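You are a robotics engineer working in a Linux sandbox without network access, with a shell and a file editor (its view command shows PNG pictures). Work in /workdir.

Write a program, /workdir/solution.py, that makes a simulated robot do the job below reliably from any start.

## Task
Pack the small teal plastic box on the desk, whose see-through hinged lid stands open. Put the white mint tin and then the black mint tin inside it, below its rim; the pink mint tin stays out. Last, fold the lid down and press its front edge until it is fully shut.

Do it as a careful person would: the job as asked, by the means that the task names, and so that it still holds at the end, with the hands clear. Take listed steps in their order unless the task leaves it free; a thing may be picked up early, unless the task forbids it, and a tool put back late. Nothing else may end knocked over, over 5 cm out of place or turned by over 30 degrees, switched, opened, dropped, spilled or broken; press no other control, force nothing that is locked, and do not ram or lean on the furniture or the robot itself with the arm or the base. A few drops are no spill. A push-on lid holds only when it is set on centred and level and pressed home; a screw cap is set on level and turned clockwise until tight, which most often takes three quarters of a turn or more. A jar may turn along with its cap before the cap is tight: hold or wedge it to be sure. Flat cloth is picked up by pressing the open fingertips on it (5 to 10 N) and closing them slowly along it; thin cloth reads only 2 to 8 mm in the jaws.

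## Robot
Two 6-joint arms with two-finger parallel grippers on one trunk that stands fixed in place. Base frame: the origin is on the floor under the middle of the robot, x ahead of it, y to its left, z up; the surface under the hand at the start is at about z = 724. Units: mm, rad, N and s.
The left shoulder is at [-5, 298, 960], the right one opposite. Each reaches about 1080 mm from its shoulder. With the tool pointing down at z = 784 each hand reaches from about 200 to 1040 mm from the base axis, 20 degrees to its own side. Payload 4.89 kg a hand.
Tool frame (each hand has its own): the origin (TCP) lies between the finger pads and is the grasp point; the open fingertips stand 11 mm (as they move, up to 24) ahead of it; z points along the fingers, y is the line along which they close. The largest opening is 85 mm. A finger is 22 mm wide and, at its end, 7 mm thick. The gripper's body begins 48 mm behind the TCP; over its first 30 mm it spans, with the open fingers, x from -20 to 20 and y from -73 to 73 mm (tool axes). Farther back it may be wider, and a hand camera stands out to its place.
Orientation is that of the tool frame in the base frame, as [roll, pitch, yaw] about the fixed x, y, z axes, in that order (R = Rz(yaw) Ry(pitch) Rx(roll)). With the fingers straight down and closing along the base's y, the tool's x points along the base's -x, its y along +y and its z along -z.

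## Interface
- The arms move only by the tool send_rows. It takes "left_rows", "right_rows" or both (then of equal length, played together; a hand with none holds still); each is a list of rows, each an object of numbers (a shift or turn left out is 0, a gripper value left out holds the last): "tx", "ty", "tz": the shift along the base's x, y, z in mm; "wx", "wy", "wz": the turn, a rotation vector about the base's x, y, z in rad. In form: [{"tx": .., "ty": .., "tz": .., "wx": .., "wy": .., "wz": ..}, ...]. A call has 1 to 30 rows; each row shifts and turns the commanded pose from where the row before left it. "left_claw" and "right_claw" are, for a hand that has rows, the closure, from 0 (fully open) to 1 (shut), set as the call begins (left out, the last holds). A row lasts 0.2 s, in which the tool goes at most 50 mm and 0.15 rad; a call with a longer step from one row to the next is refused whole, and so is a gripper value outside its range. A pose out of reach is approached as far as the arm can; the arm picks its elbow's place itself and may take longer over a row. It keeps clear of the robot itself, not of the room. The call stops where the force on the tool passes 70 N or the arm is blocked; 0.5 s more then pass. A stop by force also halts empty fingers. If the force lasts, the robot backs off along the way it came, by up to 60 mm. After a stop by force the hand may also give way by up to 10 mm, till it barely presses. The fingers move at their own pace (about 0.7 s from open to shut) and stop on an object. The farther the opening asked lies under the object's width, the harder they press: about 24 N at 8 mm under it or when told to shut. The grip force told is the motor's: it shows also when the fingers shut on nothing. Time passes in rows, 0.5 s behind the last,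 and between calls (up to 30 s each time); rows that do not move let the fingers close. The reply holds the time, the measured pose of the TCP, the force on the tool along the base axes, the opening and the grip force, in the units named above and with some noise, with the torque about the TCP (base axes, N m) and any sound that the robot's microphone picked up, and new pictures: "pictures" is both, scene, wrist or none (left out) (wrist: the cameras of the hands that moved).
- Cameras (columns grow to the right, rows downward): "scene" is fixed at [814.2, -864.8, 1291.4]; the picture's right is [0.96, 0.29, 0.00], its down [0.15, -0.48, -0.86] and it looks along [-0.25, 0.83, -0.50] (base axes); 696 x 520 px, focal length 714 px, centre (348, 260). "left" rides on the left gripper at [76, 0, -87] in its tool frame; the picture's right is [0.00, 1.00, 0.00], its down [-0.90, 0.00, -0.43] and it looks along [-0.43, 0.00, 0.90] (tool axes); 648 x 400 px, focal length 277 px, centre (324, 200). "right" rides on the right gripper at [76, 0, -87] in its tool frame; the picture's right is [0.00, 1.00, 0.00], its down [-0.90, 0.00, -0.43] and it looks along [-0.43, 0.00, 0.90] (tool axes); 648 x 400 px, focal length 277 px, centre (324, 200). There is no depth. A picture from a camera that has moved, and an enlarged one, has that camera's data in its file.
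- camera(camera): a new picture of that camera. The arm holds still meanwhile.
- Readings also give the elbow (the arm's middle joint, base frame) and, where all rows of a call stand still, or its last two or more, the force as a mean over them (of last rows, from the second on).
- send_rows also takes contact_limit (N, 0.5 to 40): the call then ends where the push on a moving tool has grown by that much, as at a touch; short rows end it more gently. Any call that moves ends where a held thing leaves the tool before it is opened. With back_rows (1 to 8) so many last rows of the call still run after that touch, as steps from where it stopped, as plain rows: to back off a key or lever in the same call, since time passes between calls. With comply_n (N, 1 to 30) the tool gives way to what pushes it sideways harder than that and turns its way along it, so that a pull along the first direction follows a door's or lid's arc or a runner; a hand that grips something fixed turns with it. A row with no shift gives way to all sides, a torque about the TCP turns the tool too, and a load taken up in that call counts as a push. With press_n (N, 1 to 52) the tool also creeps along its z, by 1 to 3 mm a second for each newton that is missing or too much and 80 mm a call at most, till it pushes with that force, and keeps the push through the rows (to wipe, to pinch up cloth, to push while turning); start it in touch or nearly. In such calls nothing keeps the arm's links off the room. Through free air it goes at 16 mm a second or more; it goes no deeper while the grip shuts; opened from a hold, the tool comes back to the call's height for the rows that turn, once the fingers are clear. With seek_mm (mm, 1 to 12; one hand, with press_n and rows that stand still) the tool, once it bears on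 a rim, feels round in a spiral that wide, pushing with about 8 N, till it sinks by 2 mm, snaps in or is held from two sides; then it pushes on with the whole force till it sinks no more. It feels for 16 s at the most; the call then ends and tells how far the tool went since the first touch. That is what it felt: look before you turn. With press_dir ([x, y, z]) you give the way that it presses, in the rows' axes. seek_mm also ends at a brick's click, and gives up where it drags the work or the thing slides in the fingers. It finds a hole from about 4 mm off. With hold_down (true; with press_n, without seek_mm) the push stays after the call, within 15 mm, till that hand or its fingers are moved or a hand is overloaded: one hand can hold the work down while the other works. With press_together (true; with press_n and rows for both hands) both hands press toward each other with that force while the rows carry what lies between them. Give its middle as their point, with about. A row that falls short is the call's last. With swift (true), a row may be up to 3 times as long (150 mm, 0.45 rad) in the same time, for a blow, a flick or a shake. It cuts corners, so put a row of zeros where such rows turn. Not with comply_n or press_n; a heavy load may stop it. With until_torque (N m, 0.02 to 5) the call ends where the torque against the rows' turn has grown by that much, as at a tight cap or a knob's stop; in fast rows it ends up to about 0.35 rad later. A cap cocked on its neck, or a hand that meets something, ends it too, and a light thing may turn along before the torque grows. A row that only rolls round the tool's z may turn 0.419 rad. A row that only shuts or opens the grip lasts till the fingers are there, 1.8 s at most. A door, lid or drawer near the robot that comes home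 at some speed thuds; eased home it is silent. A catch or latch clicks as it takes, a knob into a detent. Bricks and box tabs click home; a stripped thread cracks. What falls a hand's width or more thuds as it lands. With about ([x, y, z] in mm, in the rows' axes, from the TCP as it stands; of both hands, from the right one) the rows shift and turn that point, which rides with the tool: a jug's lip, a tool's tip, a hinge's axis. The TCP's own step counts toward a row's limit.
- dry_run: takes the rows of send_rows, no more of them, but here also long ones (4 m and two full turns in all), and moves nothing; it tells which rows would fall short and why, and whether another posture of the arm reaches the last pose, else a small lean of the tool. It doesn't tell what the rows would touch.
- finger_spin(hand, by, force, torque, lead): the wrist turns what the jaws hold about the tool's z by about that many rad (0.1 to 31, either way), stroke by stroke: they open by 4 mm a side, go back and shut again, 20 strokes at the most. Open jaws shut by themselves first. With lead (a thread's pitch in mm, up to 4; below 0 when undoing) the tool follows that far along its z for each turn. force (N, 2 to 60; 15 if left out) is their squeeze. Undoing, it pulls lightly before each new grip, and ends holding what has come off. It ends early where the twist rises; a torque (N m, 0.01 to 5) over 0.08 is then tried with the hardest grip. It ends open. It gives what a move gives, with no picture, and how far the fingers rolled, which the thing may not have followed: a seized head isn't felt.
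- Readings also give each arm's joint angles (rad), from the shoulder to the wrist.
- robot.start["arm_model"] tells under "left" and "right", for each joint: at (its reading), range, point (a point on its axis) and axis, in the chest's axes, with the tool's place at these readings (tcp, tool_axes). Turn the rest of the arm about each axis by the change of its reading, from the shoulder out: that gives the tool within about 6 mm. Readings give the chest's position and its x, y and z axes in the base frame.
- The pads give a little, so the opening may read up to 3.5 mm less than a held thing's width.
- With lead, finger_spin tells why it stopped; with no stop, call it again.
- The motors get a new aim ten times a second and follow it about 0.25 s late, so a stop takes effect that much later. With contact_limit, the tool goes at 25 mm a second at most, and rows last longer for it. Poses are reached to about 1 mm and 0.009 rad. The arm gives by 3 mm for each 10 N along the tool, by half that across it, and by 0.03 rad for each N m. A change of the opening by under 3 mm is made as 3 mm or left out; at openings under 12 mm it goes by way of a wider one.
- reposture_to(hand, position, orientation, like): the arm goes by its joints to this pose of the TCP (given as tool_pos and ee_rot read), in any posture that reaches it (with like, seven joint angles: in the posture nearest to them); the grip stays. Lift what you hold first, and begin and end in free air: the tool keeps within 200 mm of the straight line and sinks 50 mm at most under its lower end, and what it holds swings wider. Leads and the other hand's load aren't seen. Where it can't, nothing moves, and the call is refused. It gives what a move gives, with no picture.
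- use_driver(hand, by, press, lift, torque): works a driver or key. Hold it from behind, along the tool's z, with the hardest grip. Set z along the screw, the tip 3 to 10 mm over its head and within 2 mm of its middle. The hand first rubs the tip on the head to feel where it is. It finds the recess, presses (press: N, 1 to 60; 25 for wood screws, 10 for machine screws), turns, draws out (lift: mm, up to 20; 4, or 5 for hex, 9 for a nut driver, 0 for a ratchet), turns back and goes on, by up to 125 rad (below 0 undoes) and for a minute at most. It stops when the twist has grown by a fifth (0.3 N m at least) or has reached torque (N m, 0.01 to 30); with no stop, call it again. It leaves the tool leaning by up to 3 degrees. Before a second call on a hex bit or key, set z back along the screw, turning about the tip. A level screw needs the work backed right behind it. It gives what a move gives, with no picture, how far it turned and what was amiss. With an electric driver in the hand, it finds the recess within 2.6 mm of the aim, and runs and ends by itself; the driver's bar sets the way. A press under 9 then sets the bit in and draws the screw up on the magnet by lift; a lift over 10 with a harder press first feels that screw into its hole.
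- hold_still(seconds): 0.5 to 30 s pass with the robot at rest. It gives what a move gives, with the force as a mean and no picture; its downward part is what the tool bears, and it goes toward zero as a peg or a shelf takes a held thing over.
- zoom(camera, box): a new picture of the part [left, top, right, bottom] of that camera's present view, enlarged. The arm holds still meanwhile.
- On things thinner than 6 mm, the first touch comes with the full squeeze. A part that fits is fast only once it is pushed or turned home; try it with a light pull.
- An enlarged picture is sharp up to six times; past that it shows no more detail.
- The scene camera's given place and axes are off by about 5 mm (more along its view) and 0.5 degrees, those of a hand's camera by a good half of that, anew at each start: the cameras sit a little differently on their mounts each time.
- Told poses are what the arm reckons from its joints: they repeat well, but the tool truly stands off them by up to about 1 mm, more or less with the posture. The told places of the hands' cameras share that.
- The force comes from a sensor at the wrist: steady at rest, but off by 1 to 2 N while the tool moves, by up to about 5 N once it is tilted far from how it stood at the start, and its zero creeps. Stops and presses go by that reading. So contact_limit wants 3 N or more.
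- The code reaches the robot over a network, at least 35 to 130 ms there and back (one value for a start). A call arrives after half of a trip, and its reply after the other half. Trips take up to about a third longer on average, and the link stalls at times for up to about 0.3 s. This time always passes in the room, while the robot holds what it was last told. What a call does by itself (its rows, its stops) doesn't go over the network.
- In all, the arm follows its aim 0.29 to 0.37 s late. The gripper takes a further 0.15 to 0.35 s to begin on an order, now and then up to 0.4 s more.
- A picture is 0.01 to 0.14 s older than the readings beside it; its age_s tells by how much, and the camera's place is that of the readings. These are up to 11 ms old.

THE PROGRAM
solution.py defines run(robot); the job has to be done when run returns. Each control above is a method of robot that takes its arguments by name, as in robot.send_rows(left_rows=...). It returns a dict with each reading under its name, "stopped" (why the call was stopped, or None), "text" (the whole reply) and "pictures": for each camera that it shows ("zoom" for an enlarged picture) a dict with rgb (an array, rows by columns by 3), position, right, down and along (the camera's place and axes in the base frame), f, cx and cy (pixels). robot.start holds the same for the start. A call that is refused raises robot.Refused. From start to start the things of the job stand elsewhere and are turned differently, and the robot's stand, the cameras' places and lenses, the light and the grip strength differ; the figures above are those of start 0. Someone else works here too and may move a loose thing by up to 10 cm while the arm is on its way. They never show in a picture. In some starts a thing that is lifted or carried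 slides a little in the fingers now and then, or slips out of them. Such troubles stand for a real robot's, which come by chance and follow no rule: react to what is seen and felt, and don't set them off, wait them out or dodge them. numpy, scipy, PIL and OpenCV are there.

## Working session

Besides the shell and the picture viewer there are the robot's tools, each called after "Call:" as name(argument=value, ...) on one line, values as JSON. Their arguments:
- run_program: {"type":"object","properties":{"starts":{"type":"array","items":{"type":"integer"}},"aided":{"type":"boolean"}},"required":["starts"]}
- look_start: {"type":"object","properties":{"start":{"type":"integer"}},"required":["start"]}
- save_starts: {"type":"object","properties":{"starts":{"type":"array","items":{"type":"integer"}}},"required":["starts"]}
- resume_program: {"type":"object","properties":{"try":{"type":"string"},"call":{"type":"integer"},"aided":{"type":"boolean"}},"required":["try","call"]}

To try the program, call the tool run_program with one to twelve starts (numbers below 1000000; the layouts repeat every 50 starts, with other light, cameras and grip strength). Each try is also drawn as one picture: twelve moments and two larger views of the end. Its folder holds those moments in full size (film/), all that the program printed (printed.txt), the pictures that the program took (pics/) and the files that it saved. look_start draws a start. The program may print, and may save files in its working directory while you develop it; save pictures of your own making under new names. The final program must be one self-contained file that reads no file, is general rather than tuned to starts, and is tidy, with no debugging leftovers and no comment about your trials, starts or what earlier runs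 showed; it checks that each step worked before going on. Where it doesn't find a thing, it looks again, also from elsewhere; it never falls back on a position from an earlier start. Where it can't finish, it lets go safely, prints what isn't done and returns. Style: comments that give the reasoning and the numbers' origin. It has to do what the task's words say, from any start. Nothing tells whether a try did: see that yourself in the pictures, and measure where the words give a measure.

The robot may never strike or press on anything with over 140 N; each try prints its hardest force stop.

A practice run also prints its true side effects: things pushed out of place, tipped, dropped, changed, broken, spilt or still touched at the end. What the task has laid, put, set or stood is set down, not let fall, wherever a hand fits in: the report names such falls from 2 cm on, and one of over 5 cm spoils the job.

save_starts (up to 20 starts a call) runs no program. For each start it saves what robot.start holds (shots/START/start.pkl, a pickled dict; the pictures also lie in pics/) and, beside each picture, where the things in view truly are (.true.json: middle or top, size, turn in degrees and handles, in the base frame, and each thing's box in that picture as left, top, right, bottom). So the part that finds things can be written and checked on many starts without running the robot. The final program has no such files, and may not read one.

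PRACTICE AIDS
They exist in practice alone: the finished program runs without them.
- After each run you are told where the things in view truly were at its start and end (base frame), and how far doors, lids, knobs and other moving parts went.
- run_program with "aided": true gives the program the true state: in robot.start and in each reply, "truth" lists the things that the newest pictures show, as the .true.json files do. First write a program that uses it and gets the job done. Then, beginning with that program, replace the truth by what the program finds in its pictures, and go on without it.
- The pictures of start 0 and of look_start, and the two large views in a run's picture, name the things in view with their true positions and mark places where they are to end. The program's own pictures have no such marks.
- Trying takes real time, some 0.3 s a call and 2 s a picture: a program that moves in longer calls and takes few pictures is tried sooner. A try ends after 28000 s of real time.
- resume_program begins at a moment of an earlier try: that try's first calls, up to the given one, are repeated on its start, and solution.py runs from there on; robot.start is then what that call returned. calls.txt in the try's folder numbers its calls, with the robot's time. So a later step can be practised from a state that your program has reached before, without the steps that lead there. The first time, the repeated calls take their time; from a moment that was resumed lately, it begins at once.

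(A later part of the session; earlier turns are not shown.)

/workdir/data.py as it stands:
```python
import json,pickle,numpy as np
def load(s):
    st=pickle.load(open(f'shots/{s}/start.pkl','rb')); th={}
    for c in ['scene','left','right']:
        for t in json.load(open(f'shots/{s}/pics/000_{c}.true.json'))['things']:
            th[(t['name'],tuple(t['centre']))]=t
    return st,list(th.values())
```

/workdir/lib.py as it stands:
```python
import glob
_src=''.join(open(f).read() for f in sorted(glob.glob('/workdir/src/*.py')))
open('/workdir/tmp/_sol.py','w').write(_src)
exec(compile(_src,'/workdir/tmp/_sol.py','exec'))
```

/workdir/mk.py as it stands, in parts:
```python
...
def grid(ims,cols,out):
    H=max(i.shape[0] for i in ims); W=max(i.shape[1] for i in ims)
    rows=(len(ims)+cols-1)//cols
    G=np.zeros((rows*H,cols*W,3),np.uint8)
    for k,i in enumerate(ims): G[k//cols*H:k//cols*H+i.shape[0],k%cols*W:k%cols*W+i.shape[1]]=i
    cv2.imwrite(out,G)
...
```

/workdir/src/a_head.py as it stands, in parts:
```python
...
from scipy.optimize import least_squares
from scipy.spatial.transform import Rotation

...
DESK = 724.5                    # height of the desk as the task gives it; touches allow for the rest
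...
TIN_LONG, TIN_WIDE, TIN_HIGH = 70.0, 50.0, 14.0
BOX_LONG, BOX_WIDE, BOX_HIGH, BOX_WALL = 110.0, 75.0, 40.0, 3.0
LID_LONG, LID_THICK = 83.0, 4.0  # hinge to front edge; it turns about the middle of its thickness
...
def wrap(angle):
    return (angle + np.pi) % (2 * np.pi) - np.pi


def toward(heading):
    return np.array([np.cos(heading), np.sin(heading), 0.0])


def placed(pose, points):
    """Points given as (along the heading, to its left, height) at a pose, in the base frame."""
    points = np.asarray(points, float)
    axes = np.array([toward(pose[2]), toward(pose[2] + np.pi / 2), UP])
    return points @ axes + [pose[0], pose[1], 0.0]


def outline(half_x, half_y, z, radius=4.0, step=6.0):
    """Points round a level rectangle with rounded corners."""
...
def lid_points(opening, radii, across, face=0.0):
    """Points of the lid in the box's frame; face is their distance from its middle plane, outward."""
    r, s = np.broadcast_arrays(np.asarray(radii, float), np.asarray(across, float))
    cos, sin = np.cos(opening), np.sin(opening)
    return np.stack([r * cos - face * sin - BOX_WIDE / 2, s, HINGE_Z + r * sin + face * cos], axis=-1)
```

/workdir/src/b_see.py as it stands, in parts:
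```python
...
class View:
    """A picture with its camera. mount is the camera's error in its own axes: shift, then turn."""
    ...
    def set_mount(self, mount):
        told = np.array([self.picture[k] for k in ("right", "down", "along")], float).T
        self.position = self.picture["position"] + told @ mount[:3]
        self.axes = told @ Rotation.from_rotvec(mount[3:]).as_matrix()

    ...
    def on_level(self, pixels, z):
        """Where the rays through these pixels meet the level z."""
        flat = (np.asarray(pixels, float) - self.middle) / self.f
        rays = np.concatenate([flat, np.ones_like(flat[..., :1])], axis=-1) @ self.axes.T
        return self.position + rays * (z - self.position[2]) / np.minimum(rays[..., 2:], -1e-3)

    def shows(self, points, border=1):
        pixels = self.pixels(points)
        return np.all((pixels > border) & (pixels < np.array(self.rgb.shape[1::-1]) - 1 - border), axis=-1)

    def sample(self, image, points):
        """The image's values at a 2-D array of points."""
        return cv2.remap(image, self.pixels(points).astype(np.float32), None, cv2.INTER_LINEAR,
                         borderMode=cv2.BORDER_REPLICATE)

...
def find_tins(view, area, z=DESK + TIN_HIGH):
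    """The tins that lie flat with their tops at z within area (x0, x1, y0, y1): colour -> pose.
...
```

View /workdir/tmp/a.png

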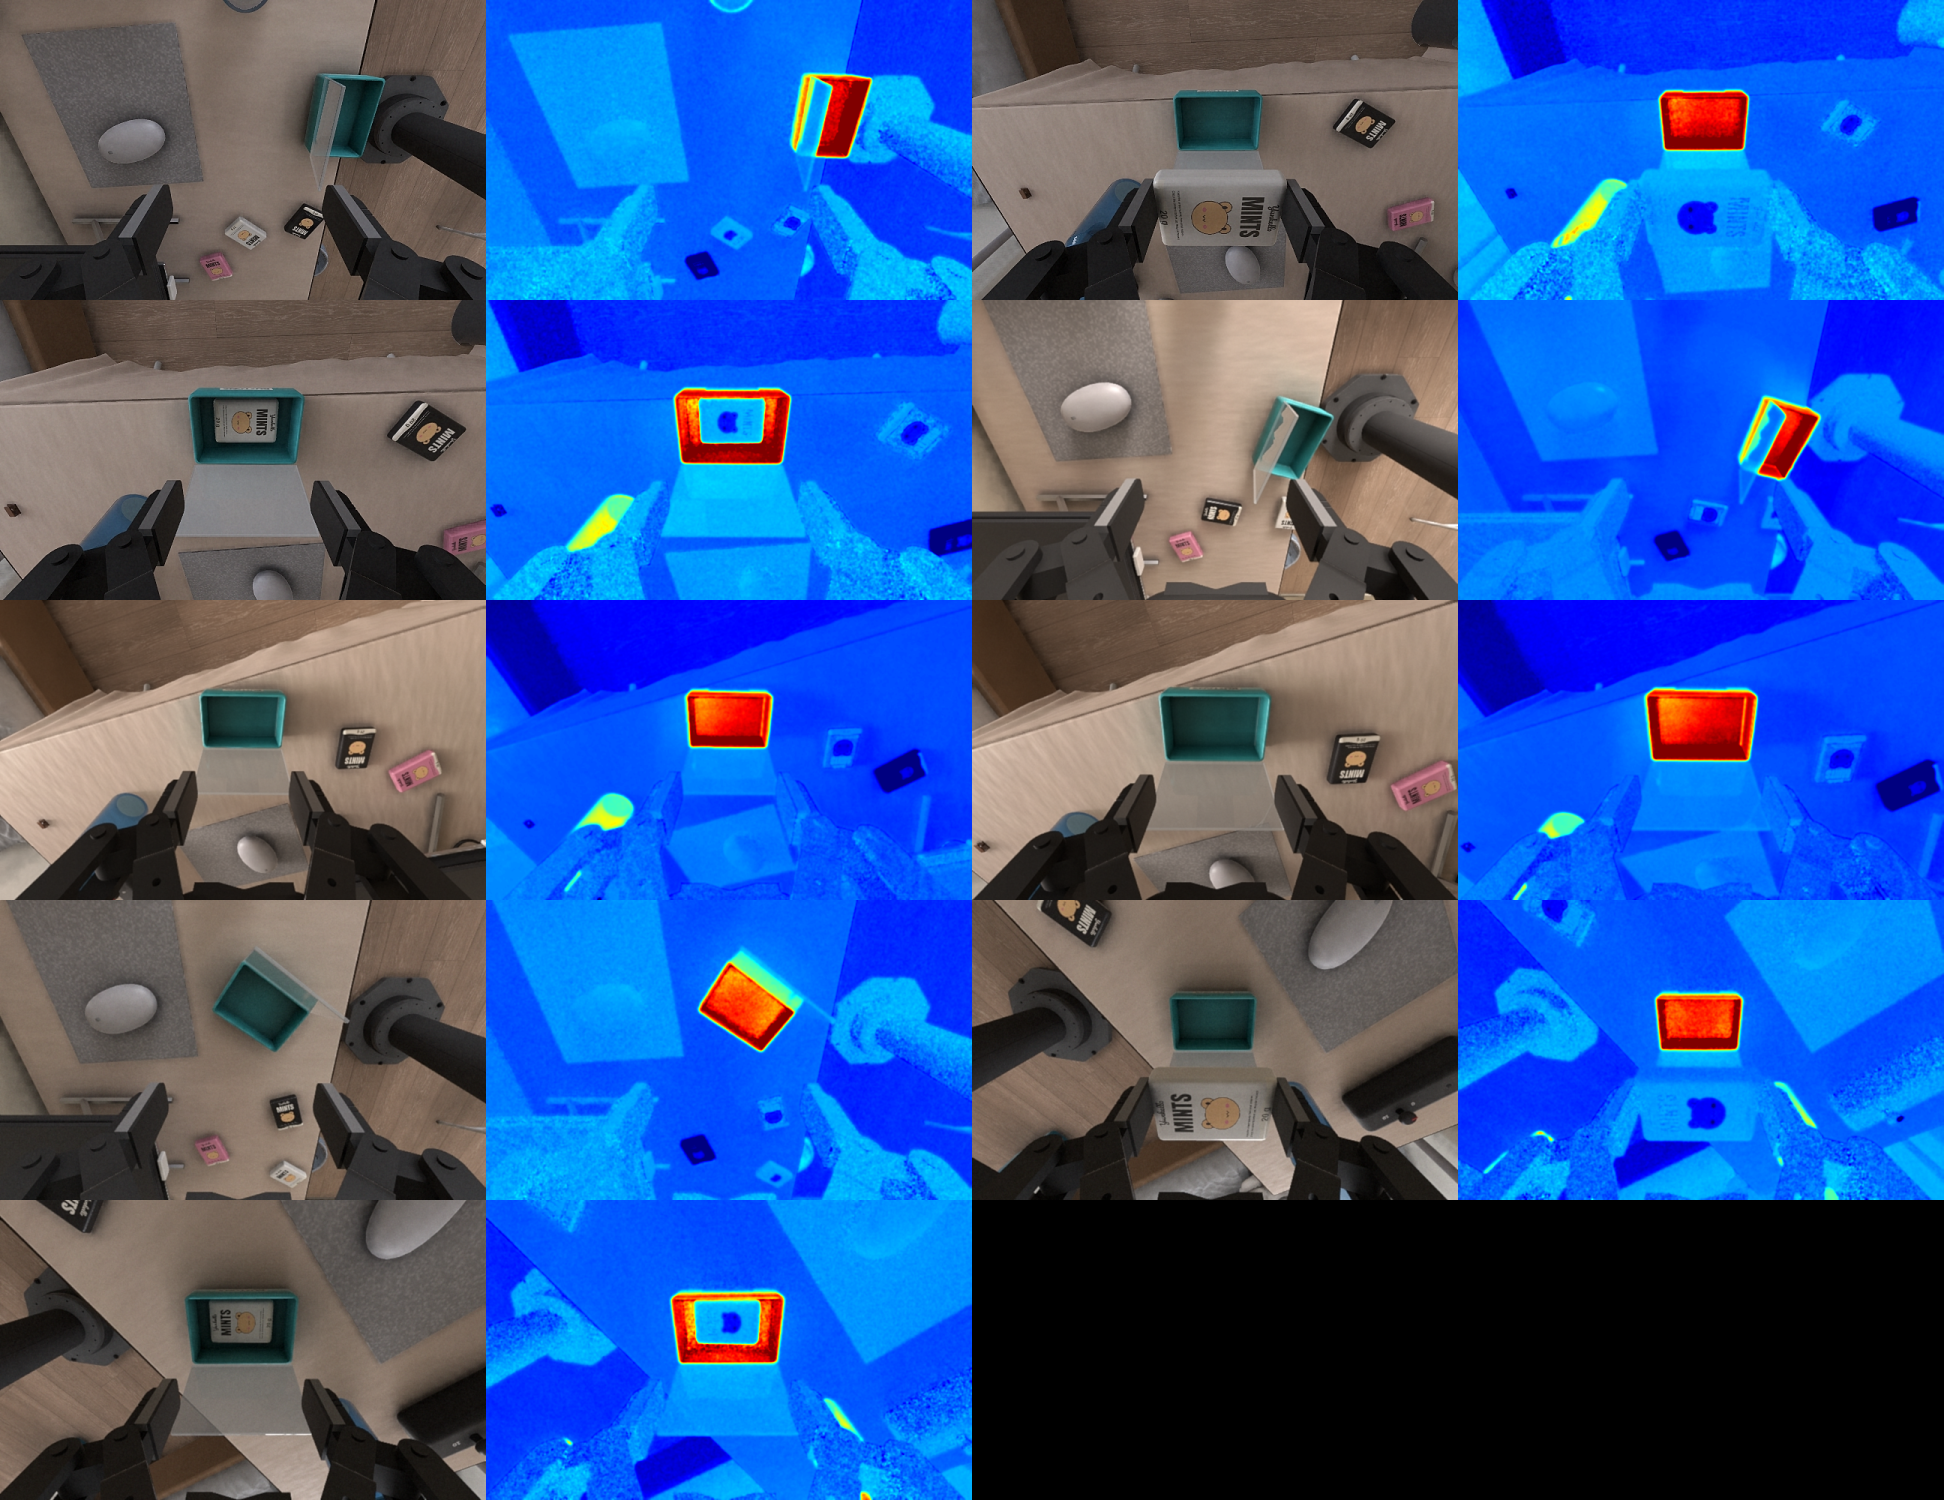

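```bash
cd /workdir && cat > src/c_box.py <<'E'


def calibrate(sightings, known=()):
    """A hand camera's mount error, from the tins seen in its pictures: (view, colour, pose) each.

    The told camera is off by about 3 mm and 0.3 degrees, which is more than the fingers have to
    spare in the box. The true mount is the one with which all pictures put a tin in the same place.
    """
    ends = np.array([[-25.0, 0, DESK + TIN_HIGH], [25.0, 0, DESK + TIN_HIGH]])
    places, marks = [], []
    for view, colour, pose, pixels in sightings:
        same = [k for k, (c, p) in enumerate(places)
                if c == colour and np.hypot(*(p - pose)[:2]) < 20 and abs(wrap(p[2] - pose[2])) < 0.06]
        if not same:
            places.append((colour, pose))
        marks.append((view, same[-1] if same else len(places) - 1, pixels))

    def misfit(values):
        errors = [values[:3] / 3.0, values[3:6] / 0.006]
        for view, k, pixels in marks:
            view.set_mount(values[:6])
            errors.append((view.pixels(placed(values[6 + 3 * k:9 + 3 * k], ends)) - pixels).ravel() / 0.4)
        return np.concatenate(errors)

    values = np.concatenate([np.zeros(6), *(pose for _, pose in places)])
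    for loss in ("soft_l1", "cauchy"):
        values = least_squares(misfit, values, loss=loss, f_scale=1.5, x_scale="jac", max_nfev=30).x
    return values[:6]


SHELL = np.concatenate([outline(BOX_WIDE / 2, BOX_LONG / 2, z, step=200) for z in (DESK, DESK + BOX_HIGH)])


def teal_outline(view, area):
    """Pixels round the teal patches that lie within area."""
    red, green, blue = cv2.split(cv2.GaussianBlur(view.rgb, (0, 0), 1.0))
    # (G - R) / (G + R) is 0.4 on the box, 0.15 through its lid and below 0 on the desk; the bottle is bluer.
    teal = (green - red > 0.17 * (green + red + 10)) & (blue < 1.15 * green)
    patches = [c[:, 0] for c in cv2.findContours(teal.astype(np.uint8), cv2.RETR_EXTERNAL, cv2.CHAIN_APPROX_NONE)[0]
               if cv2.contourArea(c) > 300]
    patches = [p for p in patches if within(view.on_level(p.mean(axis=0), DESK + BOX_HIGH / 2), area)]
    return np.concatenate(patches).astype(float) if patches else np.zeros((0, 2))


def within(points, area):
    return np.all((points[..., :2] > area[0::2]) & (points[..., :2] < area[1::2]), axis=-1)


def fit_box(views, area, guess=None):
    """The box's pose (its heading is open by half a turn), or None if the teal doesn't have its shape."""
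    seen = [(view, pixels[::1 + len(pixels) // 300]) for view in views if len(pixels := teal_outline(view, area))]
    if not seen:
        return None

    def beyond(pose):
        """How many pixels each outline point lies outside the box's silhouette."""
        sides = [ConvexHull(view.pixels(placed(pose, SHELL))).equations for view, _ in seen]
        return np.concatenate([(pixels @ s[:, :2].T + s[:, 2]).max(axis=1) for (_, pixels), s in zip(seen, sides)])

    def misfit(values, slack):
        # Teal can't lie outside the silhouette, but the lid, the label or a finger may hide some of it.
        gap = beyond(values) - values[3]
        return np.append(gap / (1 + (gap / np.where(gap > 0, 8 * slack, slack)) ** 2) ** 0.45, 3 * values[3])

    if guess is None:
        middle = np.median([view.on_level(pixels.mean(axis=0), DESK + BOX_HIGH / 2) for view, pixels in seen], axis=0)
        guesses = [(*middle[:2], turn) for turn in np.radians([0, 45, 90, 135])]
    else:
        guesses = [guess]
    rough = min((least_squares(misfit, [*g, 0], args=(4.0,), x_scale=[1, 1, 0.02, 1], max_nfev=15) for g in guesses),
                key=lambda fit: fit.cost)
    values = least_squares(misfit, rough.x, args=(1.0,), x_scale=[1, 1, 0.02, 1], max_nfev=25).x
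    gap = beyond(values) - values[3]
    fit_box.info = (np.mean(abs(gap) < 1.5).round(2), np.mean(gap > 3).round(2), values[3].round(2))
    return values[:3] if np.mean(abs(gap) < 1.5) > 0.35 and np.mean(gap > 3) < 0.1 else None


def lid_contrast(views, pose, opening):
    """How clearly the pictures show the lid's three free edges at this opening: the mean relative step."""
    along = np.linspace(0, 1, 24)
    edges = [(15 + (LID_LONG - 18) * along, side * BOX_LONG / 2) for side in (-1, 1)]
    edges += [(LID_LONG, side * (BOX_LONG / 2 - 3) * along) for side in (-1, 1)]
    lines = placed(pose, [lid_points(opening, *edge) for edge in edges])
    steps = []
    for view in views:
        pixels = view.pixels(lines)
        way = pixels[:, -1:] - pixels[:, :1]
        across = 3 * way[..., ::-1] * [1, -1] / np.linalg.norm(way, axis=-1, keepdims=True)
        one, other = (cv2.remap(view.rgb, (pixels + s * across).astype(np.float32), None, cv2.INTER_LINEAR) for s in (1, -1))
        step = np.linalg.norm(np.median((one - other) / (one + other + 10), axis=1), axis=-1)
        steps += list(np.minimum(step, 0.1)[view.shows(lines, 4).all(axis=1) & ~view.hidden(lines).any(axis=1)])
    return np.sum(steps) / (len(steps) + 2)
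E
python3 - <<'E'
import re
p='/workdir/src/a_head.py'; s=open(p).read()
s=s.replace("from scipy.spatial.transform","from scipy.spatial import ConvexHull\nfrom scipy.spatial.transform"); open(p,'w').write(s)
p='/workdir/src/b_see.py'; s=open(p).read()
s=s.replace('''    def sample(self''','''    def hidden(self, points):
        """Whether the camera's own open gripper, in the picture's lower corners, covers these points."""
        right, down = np.moveaxis((self.pixels(points) - self.middle) / self.f, -1, 0)
        return (down > 0.1) & (abs(right) > 0.28) & (down > 0.55 * abs(right) - 0.27) | (down > 0.6)

    def sample(self''')
open(p,'w').write(s)
E
cat > t6.py <<'E'
from lib import *; import pickle,time,glob
AREA=np.array([520,960,-480,380])
ends = np.array([[-25.0, 0, DESK + TIN_HIGH], [25.0, 0, DESK + TIN_HIGH]])
for f in sorted(glob.glob('runs/00[67]*/rec.pkl')):
    rec=pickle.load(open(f,'rb')); S=[]; V=[]; TT=[]
    for r in rec[:4]:
        v=View(r['pic']); V.append(v)
        for k,p in find_tins(v,AREA).items():
            S.append((v,k,p,v.pixels(placed(p,ends)))); TT.append(min([t for t in r['truth'] if t['name']=='mint tin'],key=lambda t:np.hypot(*(p[:2]-t['centre'][:2]))))
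    t0=time.time(); m=calibrate(S); t1=time.time()
    for v in V: v.set_mount(m)
    e=np.array([v.on_level(px,DESK+TIN_HIGH).mean(0)[:2]-t['centre'][:2] for (v,k,p,px),t in zip(S,TT)])
    print(f[5:-8],len(S),'mount',m[:3].round(1),np.degrees(m[3:]).round(2),'tin err mean',e.mean(0).round(1),'max',abs(e).max(0).round(1),round(t1-t0,2))
    def err(b,r):
        t=[t for t in r['truth'] if t['name']=='buttons box']
        if b is None or not t: return None
        t=t[0]; h=np.radians(t['yaw']-90); d=np.r_[b[:2]-t['centre'][:2],0]
        return np.round([d@toward(h),d@toward(h+np.pi/2),np.degrees(wrap(2*(b[2]-h))/2)],1)
    t0=time.time(); b=fit_box(V,AREA); print('   box',err(b,rec[0]),fit_box.info,round(time.time()-t0,2))
    t=[t for t in rec[0]['truth'] if t['name']=='buttons box'][0]
    if np.cos(b[2]-np.radians(t['yaw']-90))<0: b[2]+=np.pi
    for fl in (0,np.pi): print('   lid',np.round([1000*lid_contrast(V,b+[0,0,fl],np.radians(o)) for o in range(70,116,3)]).astype(int))
    if '006' in f:
      for r in rec[4:]:
        if r['tag'] in('over','rim','placed'):
            v=View(r['pic'],m); bb=fit_box([v],AREA,b); print('     ',r['tag'],err(bb,r),fit_box.info)
E
python3 t6.py
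```

```text
006_start17 12 mount [ 2.9 -1.2  2.1] [ 0.15 -0.24 -0.07] tin err mean [20.5 -3.4] max [117.  130.7] 0.1
   box [ 1.   1.1 -0.2] (np.float64(0.52), np.float64(0.0), np.float64(-1.47)) 0.12
   lid [54 36 33 22 14 19 21 24 28 39 78 69 45 34 36 24]
   lid [32 22 23 26 38 42 36 37 39 39 31 21 14 12  9 11]
      over [ 0.4  1.  -0.9] (np.float64(0.84), np.float64(0.0), np.float64(-1.22))
      rim [ 0.1  0.4 -0.3] (np.float64(0.35), np.float64(0.0), np.float64(-1.42))
      placed [0.6 0.7 0.8] (np.float64(0.77), np.float64(0.0), np.float64(-1.29))
      over [0.5 1.  0.8] (np.float64(0.83), np.float64(0.0), np.float64(-1.36))
      rim None (np.float64(0.26), np.float64(0.0), np.float64(-1.05))
      placed [0.1 0.8 0.7] (np.float64(0.83), np.float64(0.0), np.float64(-1.29))
006_start2 9 mount [-1.5  0.3  5.8] [ 0.23 -0.14 -0.21] tin err mean [-0.2  0.1] max [0.6 0.5] 0.06
   box [ 0.9 -0.6  0. ] (np.float64(0.42), np.float64(0.0), np.float64(-0.83)) 0.12
   lid [35 51 52 52 33 30 35 32 38 50 62 56 34 45 37 26]
   lid [13  9 17 48 53 53 14 26 12 15  5  3  8  5 10 10]
      over [-0.4 -0.5  0.1] (np.float64(0.92), np.float64(0.0), np.float64(-0.94))
      rim [-0.8 -1.   0.3] (np.float64(0.35), np.float64(0.0), np.float64(-0.85))
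      placed [-0.  -0.6 -0.1] (np.float64(0.84), np.float64(0.0), np.float64(-1.02))
      over [ 0.  -0.6 -0. ] (np.float64(0.84), np.float64(0.0), np.float64(-1.02))
      rim [-0.4 -0.8  0. ] (np.float64(0.43), np.float64(0.0), np.float64(-1.13))
      placed [-0.1 -0.8 -0.1] (np.float64(0.84), np.float64(0.0), np.float64(-1.04))
006_start21 7 mount [ 0.5 -0.5 -2.1] [-0.2   0.43 -0.12] tin err mean [21.  -3.8] max [155.3  37.3] 0.06
   box [0.6 0.  0.6] (np.float64(0.55), np.float64(0.0), np.float64(-1.86)) 0.11
   lid [21 20 27 27 27 39 37 42 39 56 73 57 55 25 31 35]
   lid [31 40 38 32 28 25 23 21 18 19 17 31 28 27 28 29]
      over [ 1.1 -0.5  0.6] (np.float64(0.66), np.float64(0.0), np.float64(-1.58))
      rim None (np.float64(0.14), np.float64(0.0), np.float64(-0.31))
      placed [ 0.9  0.  -0.2] (np.float64(0.66), np.float64(0.0), np.float64(-1.99))
      over [ 0.4 -0.4 -0.1] (np.float64(0.7), np.float64(0.0), np.float64(-1.72))
      rim None (np.float64(0.12), np.float64(0.0), np.float64(-0.18))
      placed [ 1.  -0.2  0. ] (np.float64(0.64), np.float64(0.0), np.float64(-2.04))
006_start24 10 mount [1.3 0.2 2.2] [ 0.37 -0.02 -0.26] tin err mean [14.5 10.3] max [145.2 102.3] 0.06
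   box [ 0.2 -0.5  0.4] (np.float64(0.64), np.float64(0.0), np.float64(-1.77)) 0.1
   lid [29 30 34 38 40 40 45 49 32 42 68 51 51 35 25 26]
   lid [37 35 30 22 24 18 16 16 15 13 10 10 18 24 22 23]
      over [ 0.6 -0.1  0.2] (np.float64(0.71), np.float64(0.0), np.float64(-1.42))
      rim None (np.float64(0.16), np.float64(0.0), np.float64(-0.41))
      placed [-0.  -0.1  0.2] (np.float64(0.7), np.float64(0.0), np.float64(-1.62))
      over [ 0.6 -0.   0.2] (np.float64(0.71), np.float64(0.0), np.float64(-1.53))
      rim None (np.float64(0.14), np.float64(0.0), np.float64(-0.31))
      placed [ 0.3 -0.2  0.2] (np.float64(0.7), np.float64(0.0), np.float64(-1.61))
006_start5 10 mount [-0.5  1.7 -0.2] [-0.2   0.13 -0.22] tin err mean [7.5 9.5] max [72.3 95.8] 0.05
   box [-0.  -0.  -0.1] (np.float64(0.48), np.float64(0.0), np.float64(-1.57)) 0.12
   lid [36 52 58 52 56 38 39 42 52 63 81 64 44 26 33 41]
   lid [27 29 42 40 60 44 55 46 36 26 26 24 22 34 33 33]
      over [-0.4 -0.4 -0.6] (np.float64(0.71), np.float64(0.0), np.float64(-1.41))
      rim [-0.3 -0.3 -0.5] (np.float64(0.4), np.float64(0.0), np.float64(-1.95))
      placed [ 0.  -0.4  0.6] (np.float64(0.71), np.float64(0.0), np.float64(-1.49))
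      over [-0.1 -0.6  0.4] (np.float64(0.68), np.float64(0.0), np.float64(-1.34))
      rim [-0.3 -0.6  0.7] (np.float64(0.4), np.float64(0.0), np.float64(-1.78))
      placed [ 0.1 -0.2  0.4] (np.float64(0.71), np.float64(0.0), np.float64(-1.44))
006_start9 11 mount [-2.3 -1.5  5.5] [ 0.16 -0.22 -0.1 ] tin err mean [0.3 0.1] max [1.5 0.5] 0.08
   box [ 0.4 -0.5  0.4] (np.float64(0.56), np.float64(0.0), np.float64(-1.94)) 0.12
   lid [55 55 52 45 40 29 27 28 33 50 74 69 57 37 30 25]
   lid [22 14  9  8  7  6  5  5  5  7  7  8  6 17 20 20]
      over [ 0.1 -0.3  0.4] (np.float64(0.71), np.float64(0.0), np.float64(-1.44))
      rim None (np.float64(0.25), np.float64(0.0), np.float64(-1.79))
      placed [ 0.9 -0.1 -0.1] (np.float64(0.69), np.float64(0.0), np.float64(-1.59))
      over [ 0.8 -0.3  0.1] (np.float64(0.7), np.float64(0.0), np.float64(-1.49))
      rim None (np.float64(0.23), np.float64(0.0), np.float64(-0.47))
      placed [ 0.6 -0.1  0.1] (np.float64(0.7), np.float64(0.0), np.float64(-1.62))
007_start17 12 mount [ 3.2 -1.6  2.3] [ 0.12 -0.29 -0.05] tin err mean [20.5 -3.4] max [117.7 130.4] 0.1
   box [ 0.5  1.  -0.4] (np.float64(0.5), np.float64(0.0), np.float64(-1.53)) 0.11
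   lid [51 37 34 24 14 15 23 28 28 46 78 62 44 44 37 21]
   lid [34 22 25 32 38 43 38 34 37 39 32 20 13 15 11  9]
007_start5 10 mount [-0.6  1.9 -0.2] [-0.18  0.13 -0.21] tin err mean [7.4 9.4] max [72.2 95.7] 0.05
   box [ 0.2  0.  -0.1] (np.float64(0.47), np.float64(0.0), np.float64(-1.55)) 0.11
   lid [35 51 54 51 58 38 41 40 44 62 79 61 46 27 32 41]
   lid [26 30 44 42 59 50 62 47 39 28 23 25 22 33 38 34]
007_start9 11 mount [-2.3 -1.5  5.5] [ 0.16 -0.22 -0.09] tin err mean [0.3 0.1] max [1.5 0.5] 0.08
   box [ 0.4 -0.5  0.3] (np.float64(0.56), np.float64(0.0), np.float64(-1.94)) 0.11
   lid [55 55 52 44 39 28 28 28 32 50 75 68 57 36 30 26]
   lid [22 15  9  7  7  6  5  5  5  7  8  8  6 16 20 20]
```

```bash
cd /workdir && cat > t5.py <<'E'
import pickle,sys,numpy as np,cv2; from mk import grid
ims=[]
for s in [2,21,24]:
    rec=pickle.load(open(f'runs/006_start{s}/rec.pkl','rb'))
    for tag in ['hover','lifted','rim']:
        r=[r for r in rec if r['tag']==tag][-1]; print(tag,r['pic']['position'])
        ims+=[r['pic']['rgb'][:,:,::-1]]
grid(ims,3,'tmp/a.png')
E
python3 t5.py; python3 - <<'E'
import sys; sys.path.insert(0,'/workdir'); import os; os.chdir('/workdir')
from data import load
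st,th=load(0)
for t in th: print(t)
print(st.keys()); print(st['text'][:1500])
E
```

```text
hover [570.7  11.2 917.2]
lifted [ 569.6   12.3 1027.1]
rim [ 537.9 -237.1  883.7]
hover [585.4 101.5 918.3]
lifted [ 584.9  100.9 1027.6]
rim [ 651.7 -107.   882.9]
hover [593.1 -77.2 917.9]
lifted [ 593.6  -76.9 1027.5]
rim [ 784.9 -181.3  882.5]
{'name': 'mint tin', 'centre': [690.0, -30.0, 732.0], 'size': [50.0, 70.0, 14.0], 'yaw': -54.0, 'tilt': 0, 'foot_top_z': [725.0, 739.0], 'box': [579, 174, 625, 222]}
{'name': 'buttons box', 'centre': [674.0, -328.0, 745.0], 'size': [110.0, 75.0, 40.0], 'yaw': 14.0, 'tilt': 0, 'foot_top_z': [725.0, 765.0], 'box': [394, 152, 456, 233]}
{'name': 'mint tin', 'centre': [784.0, -150.0, 732.0], 'size': [50.0, 70.0, 14.0], 'yaw': -148.0, 'tilt': 0, 'foot_top_z': [725.0, 739.0], 'box': [488, 227, 537, 265]}
{'name': 'buttons box lid', 'centre': [663.0, -284.0, 808.0], 'handles': [[661.0, -278.0, 849.0]], 'moves': 'turns', 'axis': [-0.97, -0.25, 0.0], 'pivot': [665.0, -292.0, 767.0], 'now': 100.0, 'shut_open': [0.0, 110.0], 'box': [453, 159, 497, 254]}
{'name': 'bottle cap', 'centre': [760.0, -500.0, 876.0], 'size': [62.0, 62.0, 30.0], 'yaw': 180.0, 'tilt': 0, 'foot_top_z': [861.0, 891.0], 'box': [288, 270, 339, 323]}
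{'name': 'cup lid', 'centre': [660.0, 220.0, 894.0], 'size': [92.0, 92.0, 18.0], 'yaw': 180.0, 'tilt': 0, 'foot_top_z': [885.0, 903.0]}
{'name': 'drinking bottle', 'centre': [760.0, -500.0, 806.0], 'size': [68.0, 68.0, 163.0], 'yaw': 180.0, 'tilt': 0, 'foot_top_z': [725.0, 888.0], 'box': [290, 218, 339, 285]}
{'name': 'takeaway cup', 'centre': [660.0, 220.0, 805.0], 'size': [86.0, 84.0, 160.0], 'yaw': 180.0, 'tilt': 0, 'foot_top_z': [725.0, 885.0]}
{'name': 'mint tin', 'centre': [820.0, 0.0, 732.0], 'size': [50.0, 70.0, 14.0], 'yaw': -160.0, 'tilt': 0, 'foot_top_z': [725.0, 739.0], 'box': [566, 246, 612, 278]}
{'name': 'hair clip jaw', 'centre': [751.0, -680.0, 732.0], 'moves': 'turns', 'axis': [0.0, -1.0, 0.0], 'pivot': [748.0, -680.0, 730.0], 'now': -0.0, 'shut_open': [0.0, 30.0], 'box': [210, 226, 217, 235]}
{'name': 'portable speaker volume dial', 'centre': [890.0, -568.0, 796.0], 'handles': [[890.0, -568.0, 800.0]], 'moves': 'turns', 'axis': [0.0, 0.0, -1.0], 'pivot': [890.0, -568.0, 783.0], 'now': 0.0, 'shut_open': [0.0, 180.0], 'box': [271, 310, 284, 326]}
{'name': 'hair clip', 'centre': [750.0, -680.0, 728.0], 'size': [18.0, 12.0, 7.0], 'yaw': 180.0, 'tilt': 0, 'foot_top_z': [725.0, 731.0], 'box': [210, 224, 219, 233]}
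{'name': 'small card box', 'centre': [770.0, 250.0, 767.0], 'size': [60.0, 85.0, 85.0], 'yaw': -150.0, 'tilt': 0, 'foot_top_z': [725.0, 810.0]}
dict_keys(['stopped', 'text', 'clock', 'left_tool_pos', 'left_ee_rot', 'left_wrist_force', 'left_torque', 'left_gripper_width', 'left_grasp_force', 'left_joint angles', 'left_elbow', 'right_tool_pos', 'right_ee_rot', 'right_wrist_force', 'right_torque', 'right_gripper_width', 'right_grasp_force', 'right_joint angles', 'right_elbow', 'chest position', 'chest axes', 'pictures', 'arm_model'])
clock: 0.0
left_tool_pos: [560.4, 3.4, 1044.1]
left_ee_rot: [-3.141, 0.0, 3.141]
left_wrist_force: [0.0, 0.0, 0.0]
left_torque: [0.0, 0.0, 0.0]
left_gripper_width: 85.2
left_grasp_force: 0.1
left_joint angles: [0.487, 0.365, 0.0, 1.388, 1.754, 1.571, 0.487]
left_elbow: [190.9, 342.9, 1357.0]
right_tool_pos: [572.0, -486.1, 1055.1]
right_ee_rot: [-3.142, 0.0, 3.142]
right_wrist_force: [0.0, 0.0, 0.0]
right_torque: [0.0, 0.0, 0.0]
right_gripper_width: 85.2
right_grasp_force: 0.1
right_joint angles: [-0.391, 0.038, 0.0, 1.758, 1.796, 1.571, -0.391]
right_elbow: [78.2, -420.2, 1385.1]
chest position: [0.1, -0.1, 959.9]
chest axes: [[1.0, 0.0, 0.0], [0.0, 1.0, 0.0], [0.0, 0.0, 1.0]]
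```

View /workdir/tmp/a.png

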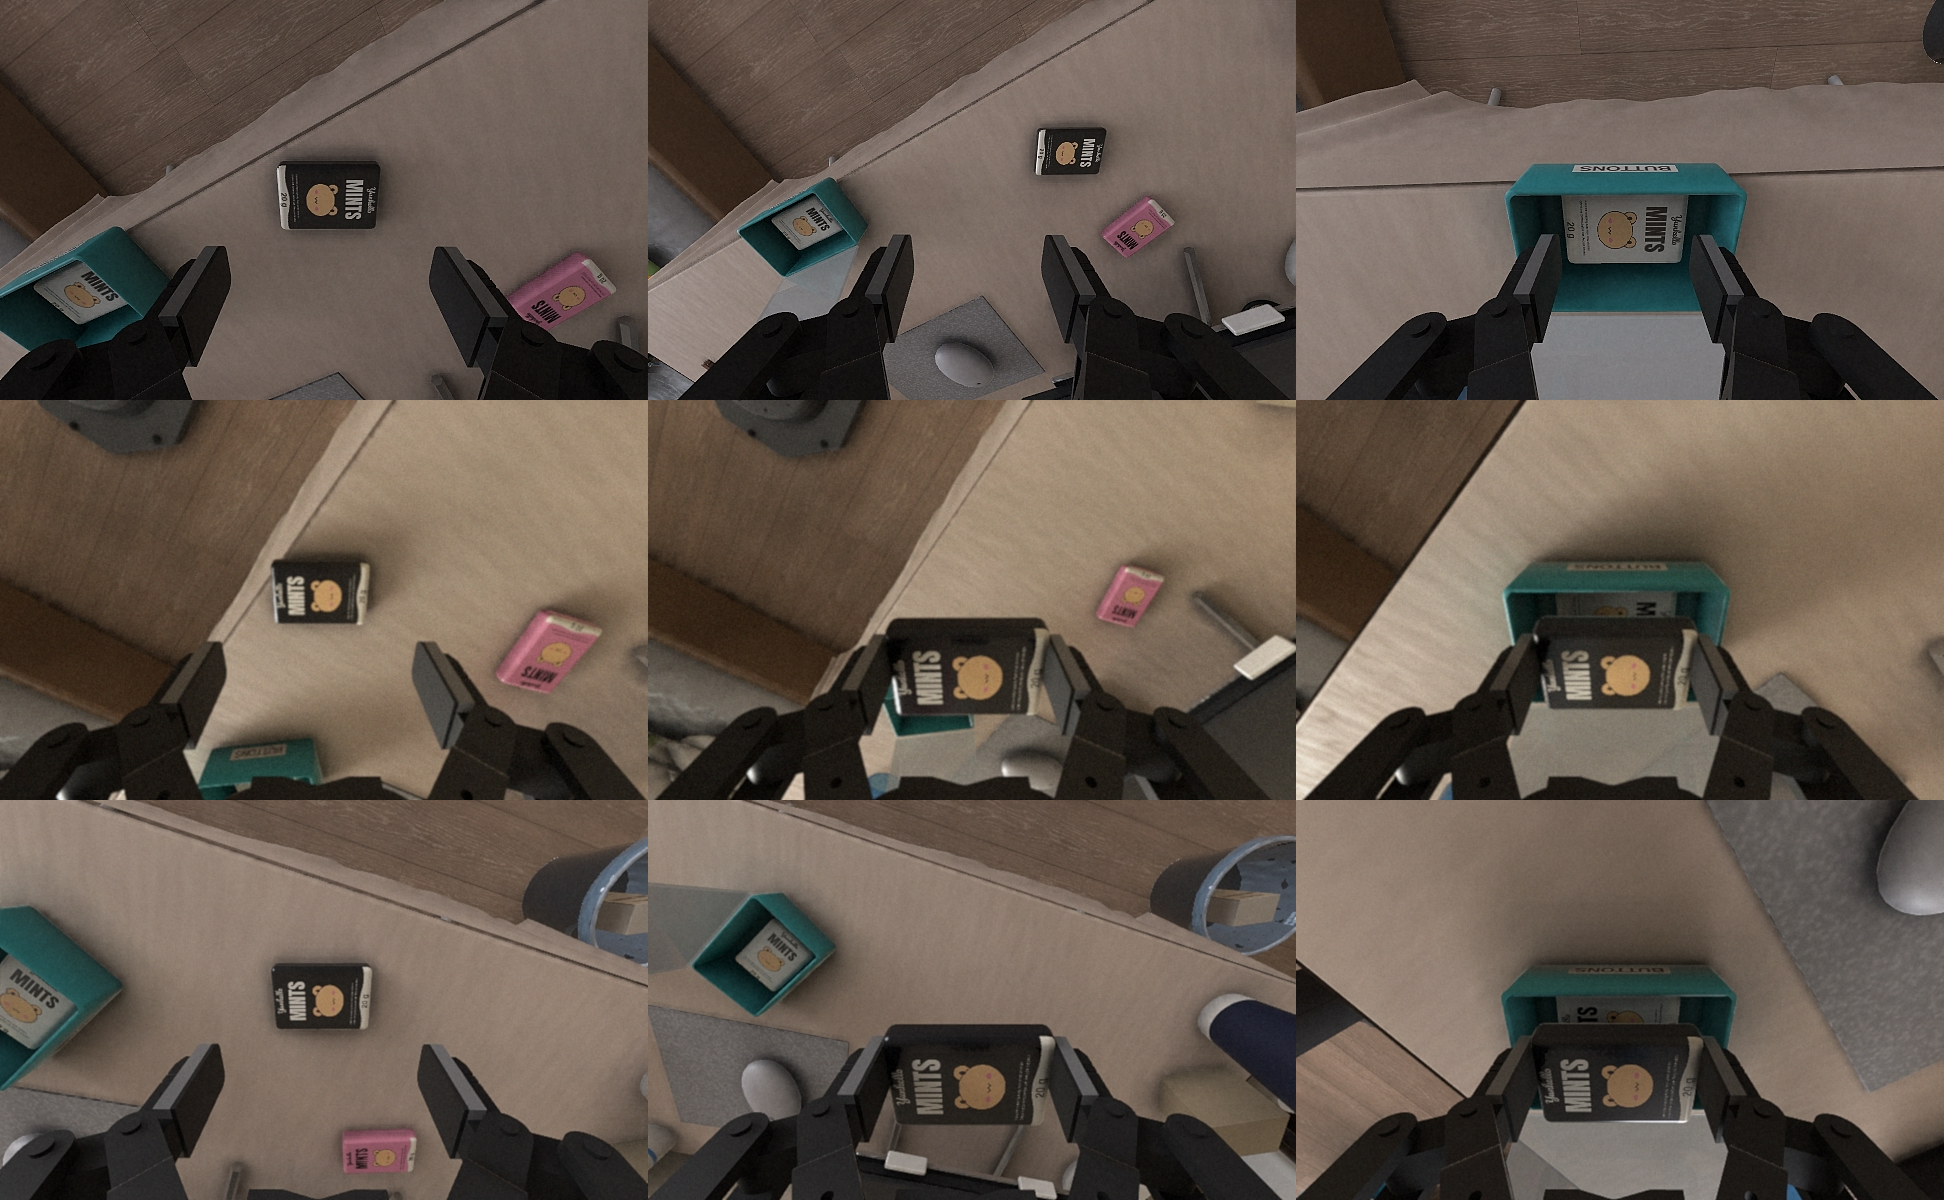

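```bash
cd /workdir && cat > geo.py <<'E'
from lib import *; from data import load
def layout(s):
    st,th=load(s); L={}
    b=[t for t in th if t['name']=='buttons box'][0]; L['box']=np.array([*b['centre'][:2],np.radians(b['yaw']-90)])
    off=None
    for n,c in [('drinking bottle',(760,-500)),('takeaway cup',(660,220)),('small card box',(770,250))]:
        for t in th:
            if t['name']==n: off=np.array(t['centre'][:2])-c
    L['off']=off; L['tins']={}
    tins=[t for t in th if t['name']=='mint tin']
    for c in ['scene','left','right']:
        for k,p in find_tins(View(st['pictures'][c]),(520,960,-480,380)).items():
            t=min(tins,key=lambda t:np.hypot(*(p[:2]-t['centre'][:2])))
            if np.hypot(*(p[:2]-t['centre'][:2]))<35: L['tins'][k]=np.array([*t['centre'][:2],np.radians(t['yaw']+90)])
    L['tins'].setdefault('pink',np.array([820+off[0],off[1],np.radians(-70)]))
    return L
if __name__=='__main__':
    import pickle
    LL=[layout(s) for s in range(40)]; pickle.dump(LL,open('tmp/layouts.pkl','wb'))
    for s,L in enumerate(LL):
        o=L['off']; out=[]
        for lean in (0,6):
            sn=np.sin(np.radians(lean))
            cam=placed(L['box'],[[4+98+135*sn,y,0] for y in(-14,14)]+[[4+x,y,0] for x in (-20,25) for y in (-73,0,73)]+[[4+x,y,0] for x in(38,70) for y in (-14,14)])[:,:2]-o
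            lap=np.hypot(np.maximum(874-cam[:,0],0),np.maximum(abs(cam[:,1]+40)-160,0)).min()
            bot=np.hypot(*(cam-[760,-500]).T).min()-34
            out+=[round(lap),round(bot)]
        r=[round(np.hypot(L['tins'][k][0]-60,L['tins'][k][1]+420)) for k in('white','black')]
        w=L['tins']['white'][:2]-o
        if min(out)<45 or max(r)>840 or np.hypot(*(w-[770,250]))<190: print(s,o,L['box'][:2],round(np.degrees(wrap(L['box'][2]))),'lap/bot',out,'reach',r,'white',w,'cup',round(np.hypot(*(w-[660,220]))),'card',round(np.hypot(*(w-[770,250]))))
    A=np.array([[*(L['box'][:2]-L['off']),*(L['tins']['white'][:2]-L['off']),*(L['tins']['black'][:2]-L['off']),*L['off']] for L in LL]); print(A.min(0),A.max(0))
E
python3 geo.py; grep -h -o '"name": "[^"]*lamp[^}]*}' shots/*/pics/*.json | sort | uniq -c | sort -rn | head -8;  python3 - <<'E'
import sys; sys.path.insert(0,'/workdir'); import os; os.chdir('/workdir')
from data import load
seen=set()
for s in range(40):
  st,th=load(s)
  for t in th:
    if 'lamp' in t['name'] and t['name'] not in seen: seen.add(t['name']); print(s,t)
print(st['arm_model']['right'])
E
```

```text
0 [0. 0.] [ 674. -328.] -76 lap/bot [163, 56, 163, 43] reach [741, 773] white [690. -30.] cup 252 card 291
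3 [50. 50.] [ 701. -268.] 174 lap/bot [205, 113, 205, 113] reach [850, 761] white [654.  84.] cup 136 card 203
4 [  0. 100.] [716. -59.] -176 lap/bot [140, 236, 140, 236] reach [873, 751] white [703.  71.] cup 155 card 191
6 [  0. 100.] [714. -83.] -108 lap/bot [86, 191, 86, 180] reach [866, 777] white [716.  45.] cup 184 card 212
8 [ 0. 50.] [ 760. -160.] -132 lap/bot [68, 179, 68, 172] reach [865, 715] white [723.  86.] cup 148 card 171
12 [ 50. 100.] [ 732. -121.] 112 lap/bot [119, 240, 119, 240] reach [879, 850] white [643.  90.] cup 131 card 204
13 [ 0. 50.] [ 770. -315.] 7 lap/bot [122, 27, 122, 27] reach [729, 772] white [668. -68.] cup 288 card 334
16 [  0. 100.] [ 779. -178.] 13 lap/bot [41, 115, 38, 115] reach [833, 793] white [631.  86.] cup 137 card 215
17 [ 0. 50.] [ 716. -268.] -73 lap/bot [123, 51, 123, 37] reach [749, 748] white [623.  24.] cup 199 card 270
18 [50.  0.] [ 724. -365.] -70 lap/bot [185, 24, 185, 11] reach [781, 796] white [645.  35.] cup 186 card 249
20 [ 0. 50.] [ 786. -317.] 0 lap/bot [111, 27, 111, 27] reach [849, 748] white [715.  70.] cup 160 card 188
23 [ 50. 100.] [ 816. -270.] 83 lap/bot [108, 80, 98, 80] reach [908, 820] white [729.  35.] cup 197 card 219
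28 [0. 0.] [ 752. -351.] -24 lap/bot [116, 37, 116, 37] reach [810, 690] white [737.  25.] cup 210 card 227
29 [0. 0.] [ 722. -329.] -59 lap/bot [125, 42, 125, 31] reach [702, 659] white [633. -15.] cup 237 card 298
30 [  0. 100.] [ 696. -270.] 3 lap/bot [169, 32, 163, 32] reach [805, 764] white [653.  24.] cup 196 card 254
31 [ 0. 50.] [ 791. -180.] 3 lap/bot [11, 163, 10, 163] reach [769, 671] white [644.  30.] cup 191 card 254
36 [ 50. 100.] [ 758. -111.] -180 lap/bot [150, 185, 150, 185] reach [880, 820] white [646.  88.] cup 133 card 204
37 [ 0. 50.] [ 718. -330.] 50 lap/bot [137, 27, 122, 27] reach [843, 789] white [702.  77.] cup 149 card 186
39 [50. 50.] [ 736. -336.] 120 lap/bot [187, 86, 187, 86] reach [856, 828] white [778. -93.] cup 335 card 343
[ 626. -386.  615. -140.  616. -290.    0.    0.] [ 791. -108.  784.   90.  793.    9.   50.  100.]
     10 "name": "desk lamp head", "centre": [950.0, 285.0, 1045.0], "handles": [[881.0, 285.0, 969.0]], "moves": "turns", "axis": [0.0, -1.0, 0.0], "pivot": [1005.0, 285.0, 1106.0], "now": 48.0, "shut_open": [0.0, 60.0]}
      8 "name": "desk lamp head", "centre": [949.0, 285.0, 1045.0], "handles": [[880.0, 285.0, 969.0]], "moves": "turns", "axis": [0.0, -1.0, 0.0], "pivot": [1005.0, 285.0, 1106.0], "now": 48.0, "shut_open": [0.0, 60.0]}
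      6 "name": "desk lamp head", "centre": [950.0, 335.0, 1045.0], "handles": [[881.0, 335.0, 969.0]], "moves": "turns", "axis": [0.0, -1.0, 0.0], "pivot": [1005.0, 335.0, 1106.0], "now": 48.0, "shut_open": [0.0, 60.0]}
      2 "name": "desk lamp power button", "centre": [935.0, 335.0, 746.0], "handles": [[935.0, 335.0, 748.0]], "moves": "slides", "axis": [0.0, 0.0, -1.0], "now": -0.0, "shut_open": [0.0, 2.0]}
      2 "name": "desk lamp power button", "centre": [935.0, 285.0, 746.0], "handles": [[935.0, 285.0, 748.0]], "moves": "slides", "axis": [0.0, 0.0, -1.0], "now": -0.0, "shut_open": [0.0, 2.0]}
      2 "name": "desk lamp head", "centre": [949.0, 335.0, 1045.0], "handles": [[880.0, 335.0, 969.0]], "moves": "turns", "axis": [0.0, -1.0, 0.0], "pivot": [1005.0, 335.0, 1106.0], "now": 48.0, "shut_open": [0.0, 60.0]}
      2 "name": "desk lamp head", "centre": [949.0, 235.0, 1045.0], "handles": [[880.0, 235.0, 969.0]], "moves": "turns", "axis": [0.0, -1.0, 0.0], "pivot": [1005.0, 235.0, 1106.0], "now": 48.0, "shut_open": [0.0, 60.0]}
      1 "name": "desk lamp", "centre": [980.0, 335.0, 912.0], "size": [156.0, 156.0, 375.0], "yaw": -90.0, "tilt": 0, "foot_top_z": [725.0, 1100.0]}
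2 {'name': 'desk lamp head', 'centre': [949.0, 335.0, 1045.0], 'handles': [[880.0, 335.0, 969.0]], 'moves': 'turns', 'axis': [0.0, -1.0, 0.0], 'pivot': [1005.0, 335.0, 1106.0], 'now': 48.0, 'shut_open': [0.0, 60.0]}
6 {'name': 'desk lamp power button', 'centre': [935.0, 335.0, 746.0], 'handles': [[935.0, 335.0, 748.0]], 'moves': 'slides', 'axis': [0.0, 0.0, -1.0], 'now': -0.0, 'shut_open': [0.0, 2.0], 'box': [638, 299, 648, 308]}
6 {'name': 'desk lamp', 'centre': [980.0, 335.0, 912.0], 'size': [156.0, 156.0, 375.0], 'yaw': -90.0, 'tilt': 0, 'foot_top_z': [725.0, 1100.0], 'box': [588, 285, 648, 324]}
{'at': [-0.26634, -0.17069, 0.0, 2.04151, 1.87117, 1.57097, -0.26512], 'range': [[-2.96706, 2.96706], [-1.65806, 1.95477], [0.0, 0.0], [0.03491, 2.86234], [-1.15192, 4.76475], [-2.96706, 2.96706], [-3.05433, 3.05433]], 'point': [[60.0, -420.0, 0.0], [96.3, -286.9, 0.0], [96.3, -286.9, 0.0], [-7.8, -394.3, 418.8], [353.5, -492.8, 303.0], [386.9, -370.3, 303.0], [483.4, -396.6, 203.0]], 'axis': [[0.0, 0.0, 1.0], [0.2632, 0.9647, 0.0], [0.0, 0.0, 0.0], [0.2632, 0.9647, 0.0], [-0.2632, -0.9647, 0.0], [-0.9647, 0.2632, -0.0003], [0.0002, -0.0002, -1.0]], 'slides': [False, False, False, False, False, False, False], 'tcp': [483.4, -396.7, 60.9], 'tool_axes': [[-1.0, 0.0012, -0.0002], [0.0012, 1.0, -0.0002], [0.0002, -0.0002, -1.0]]}
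```

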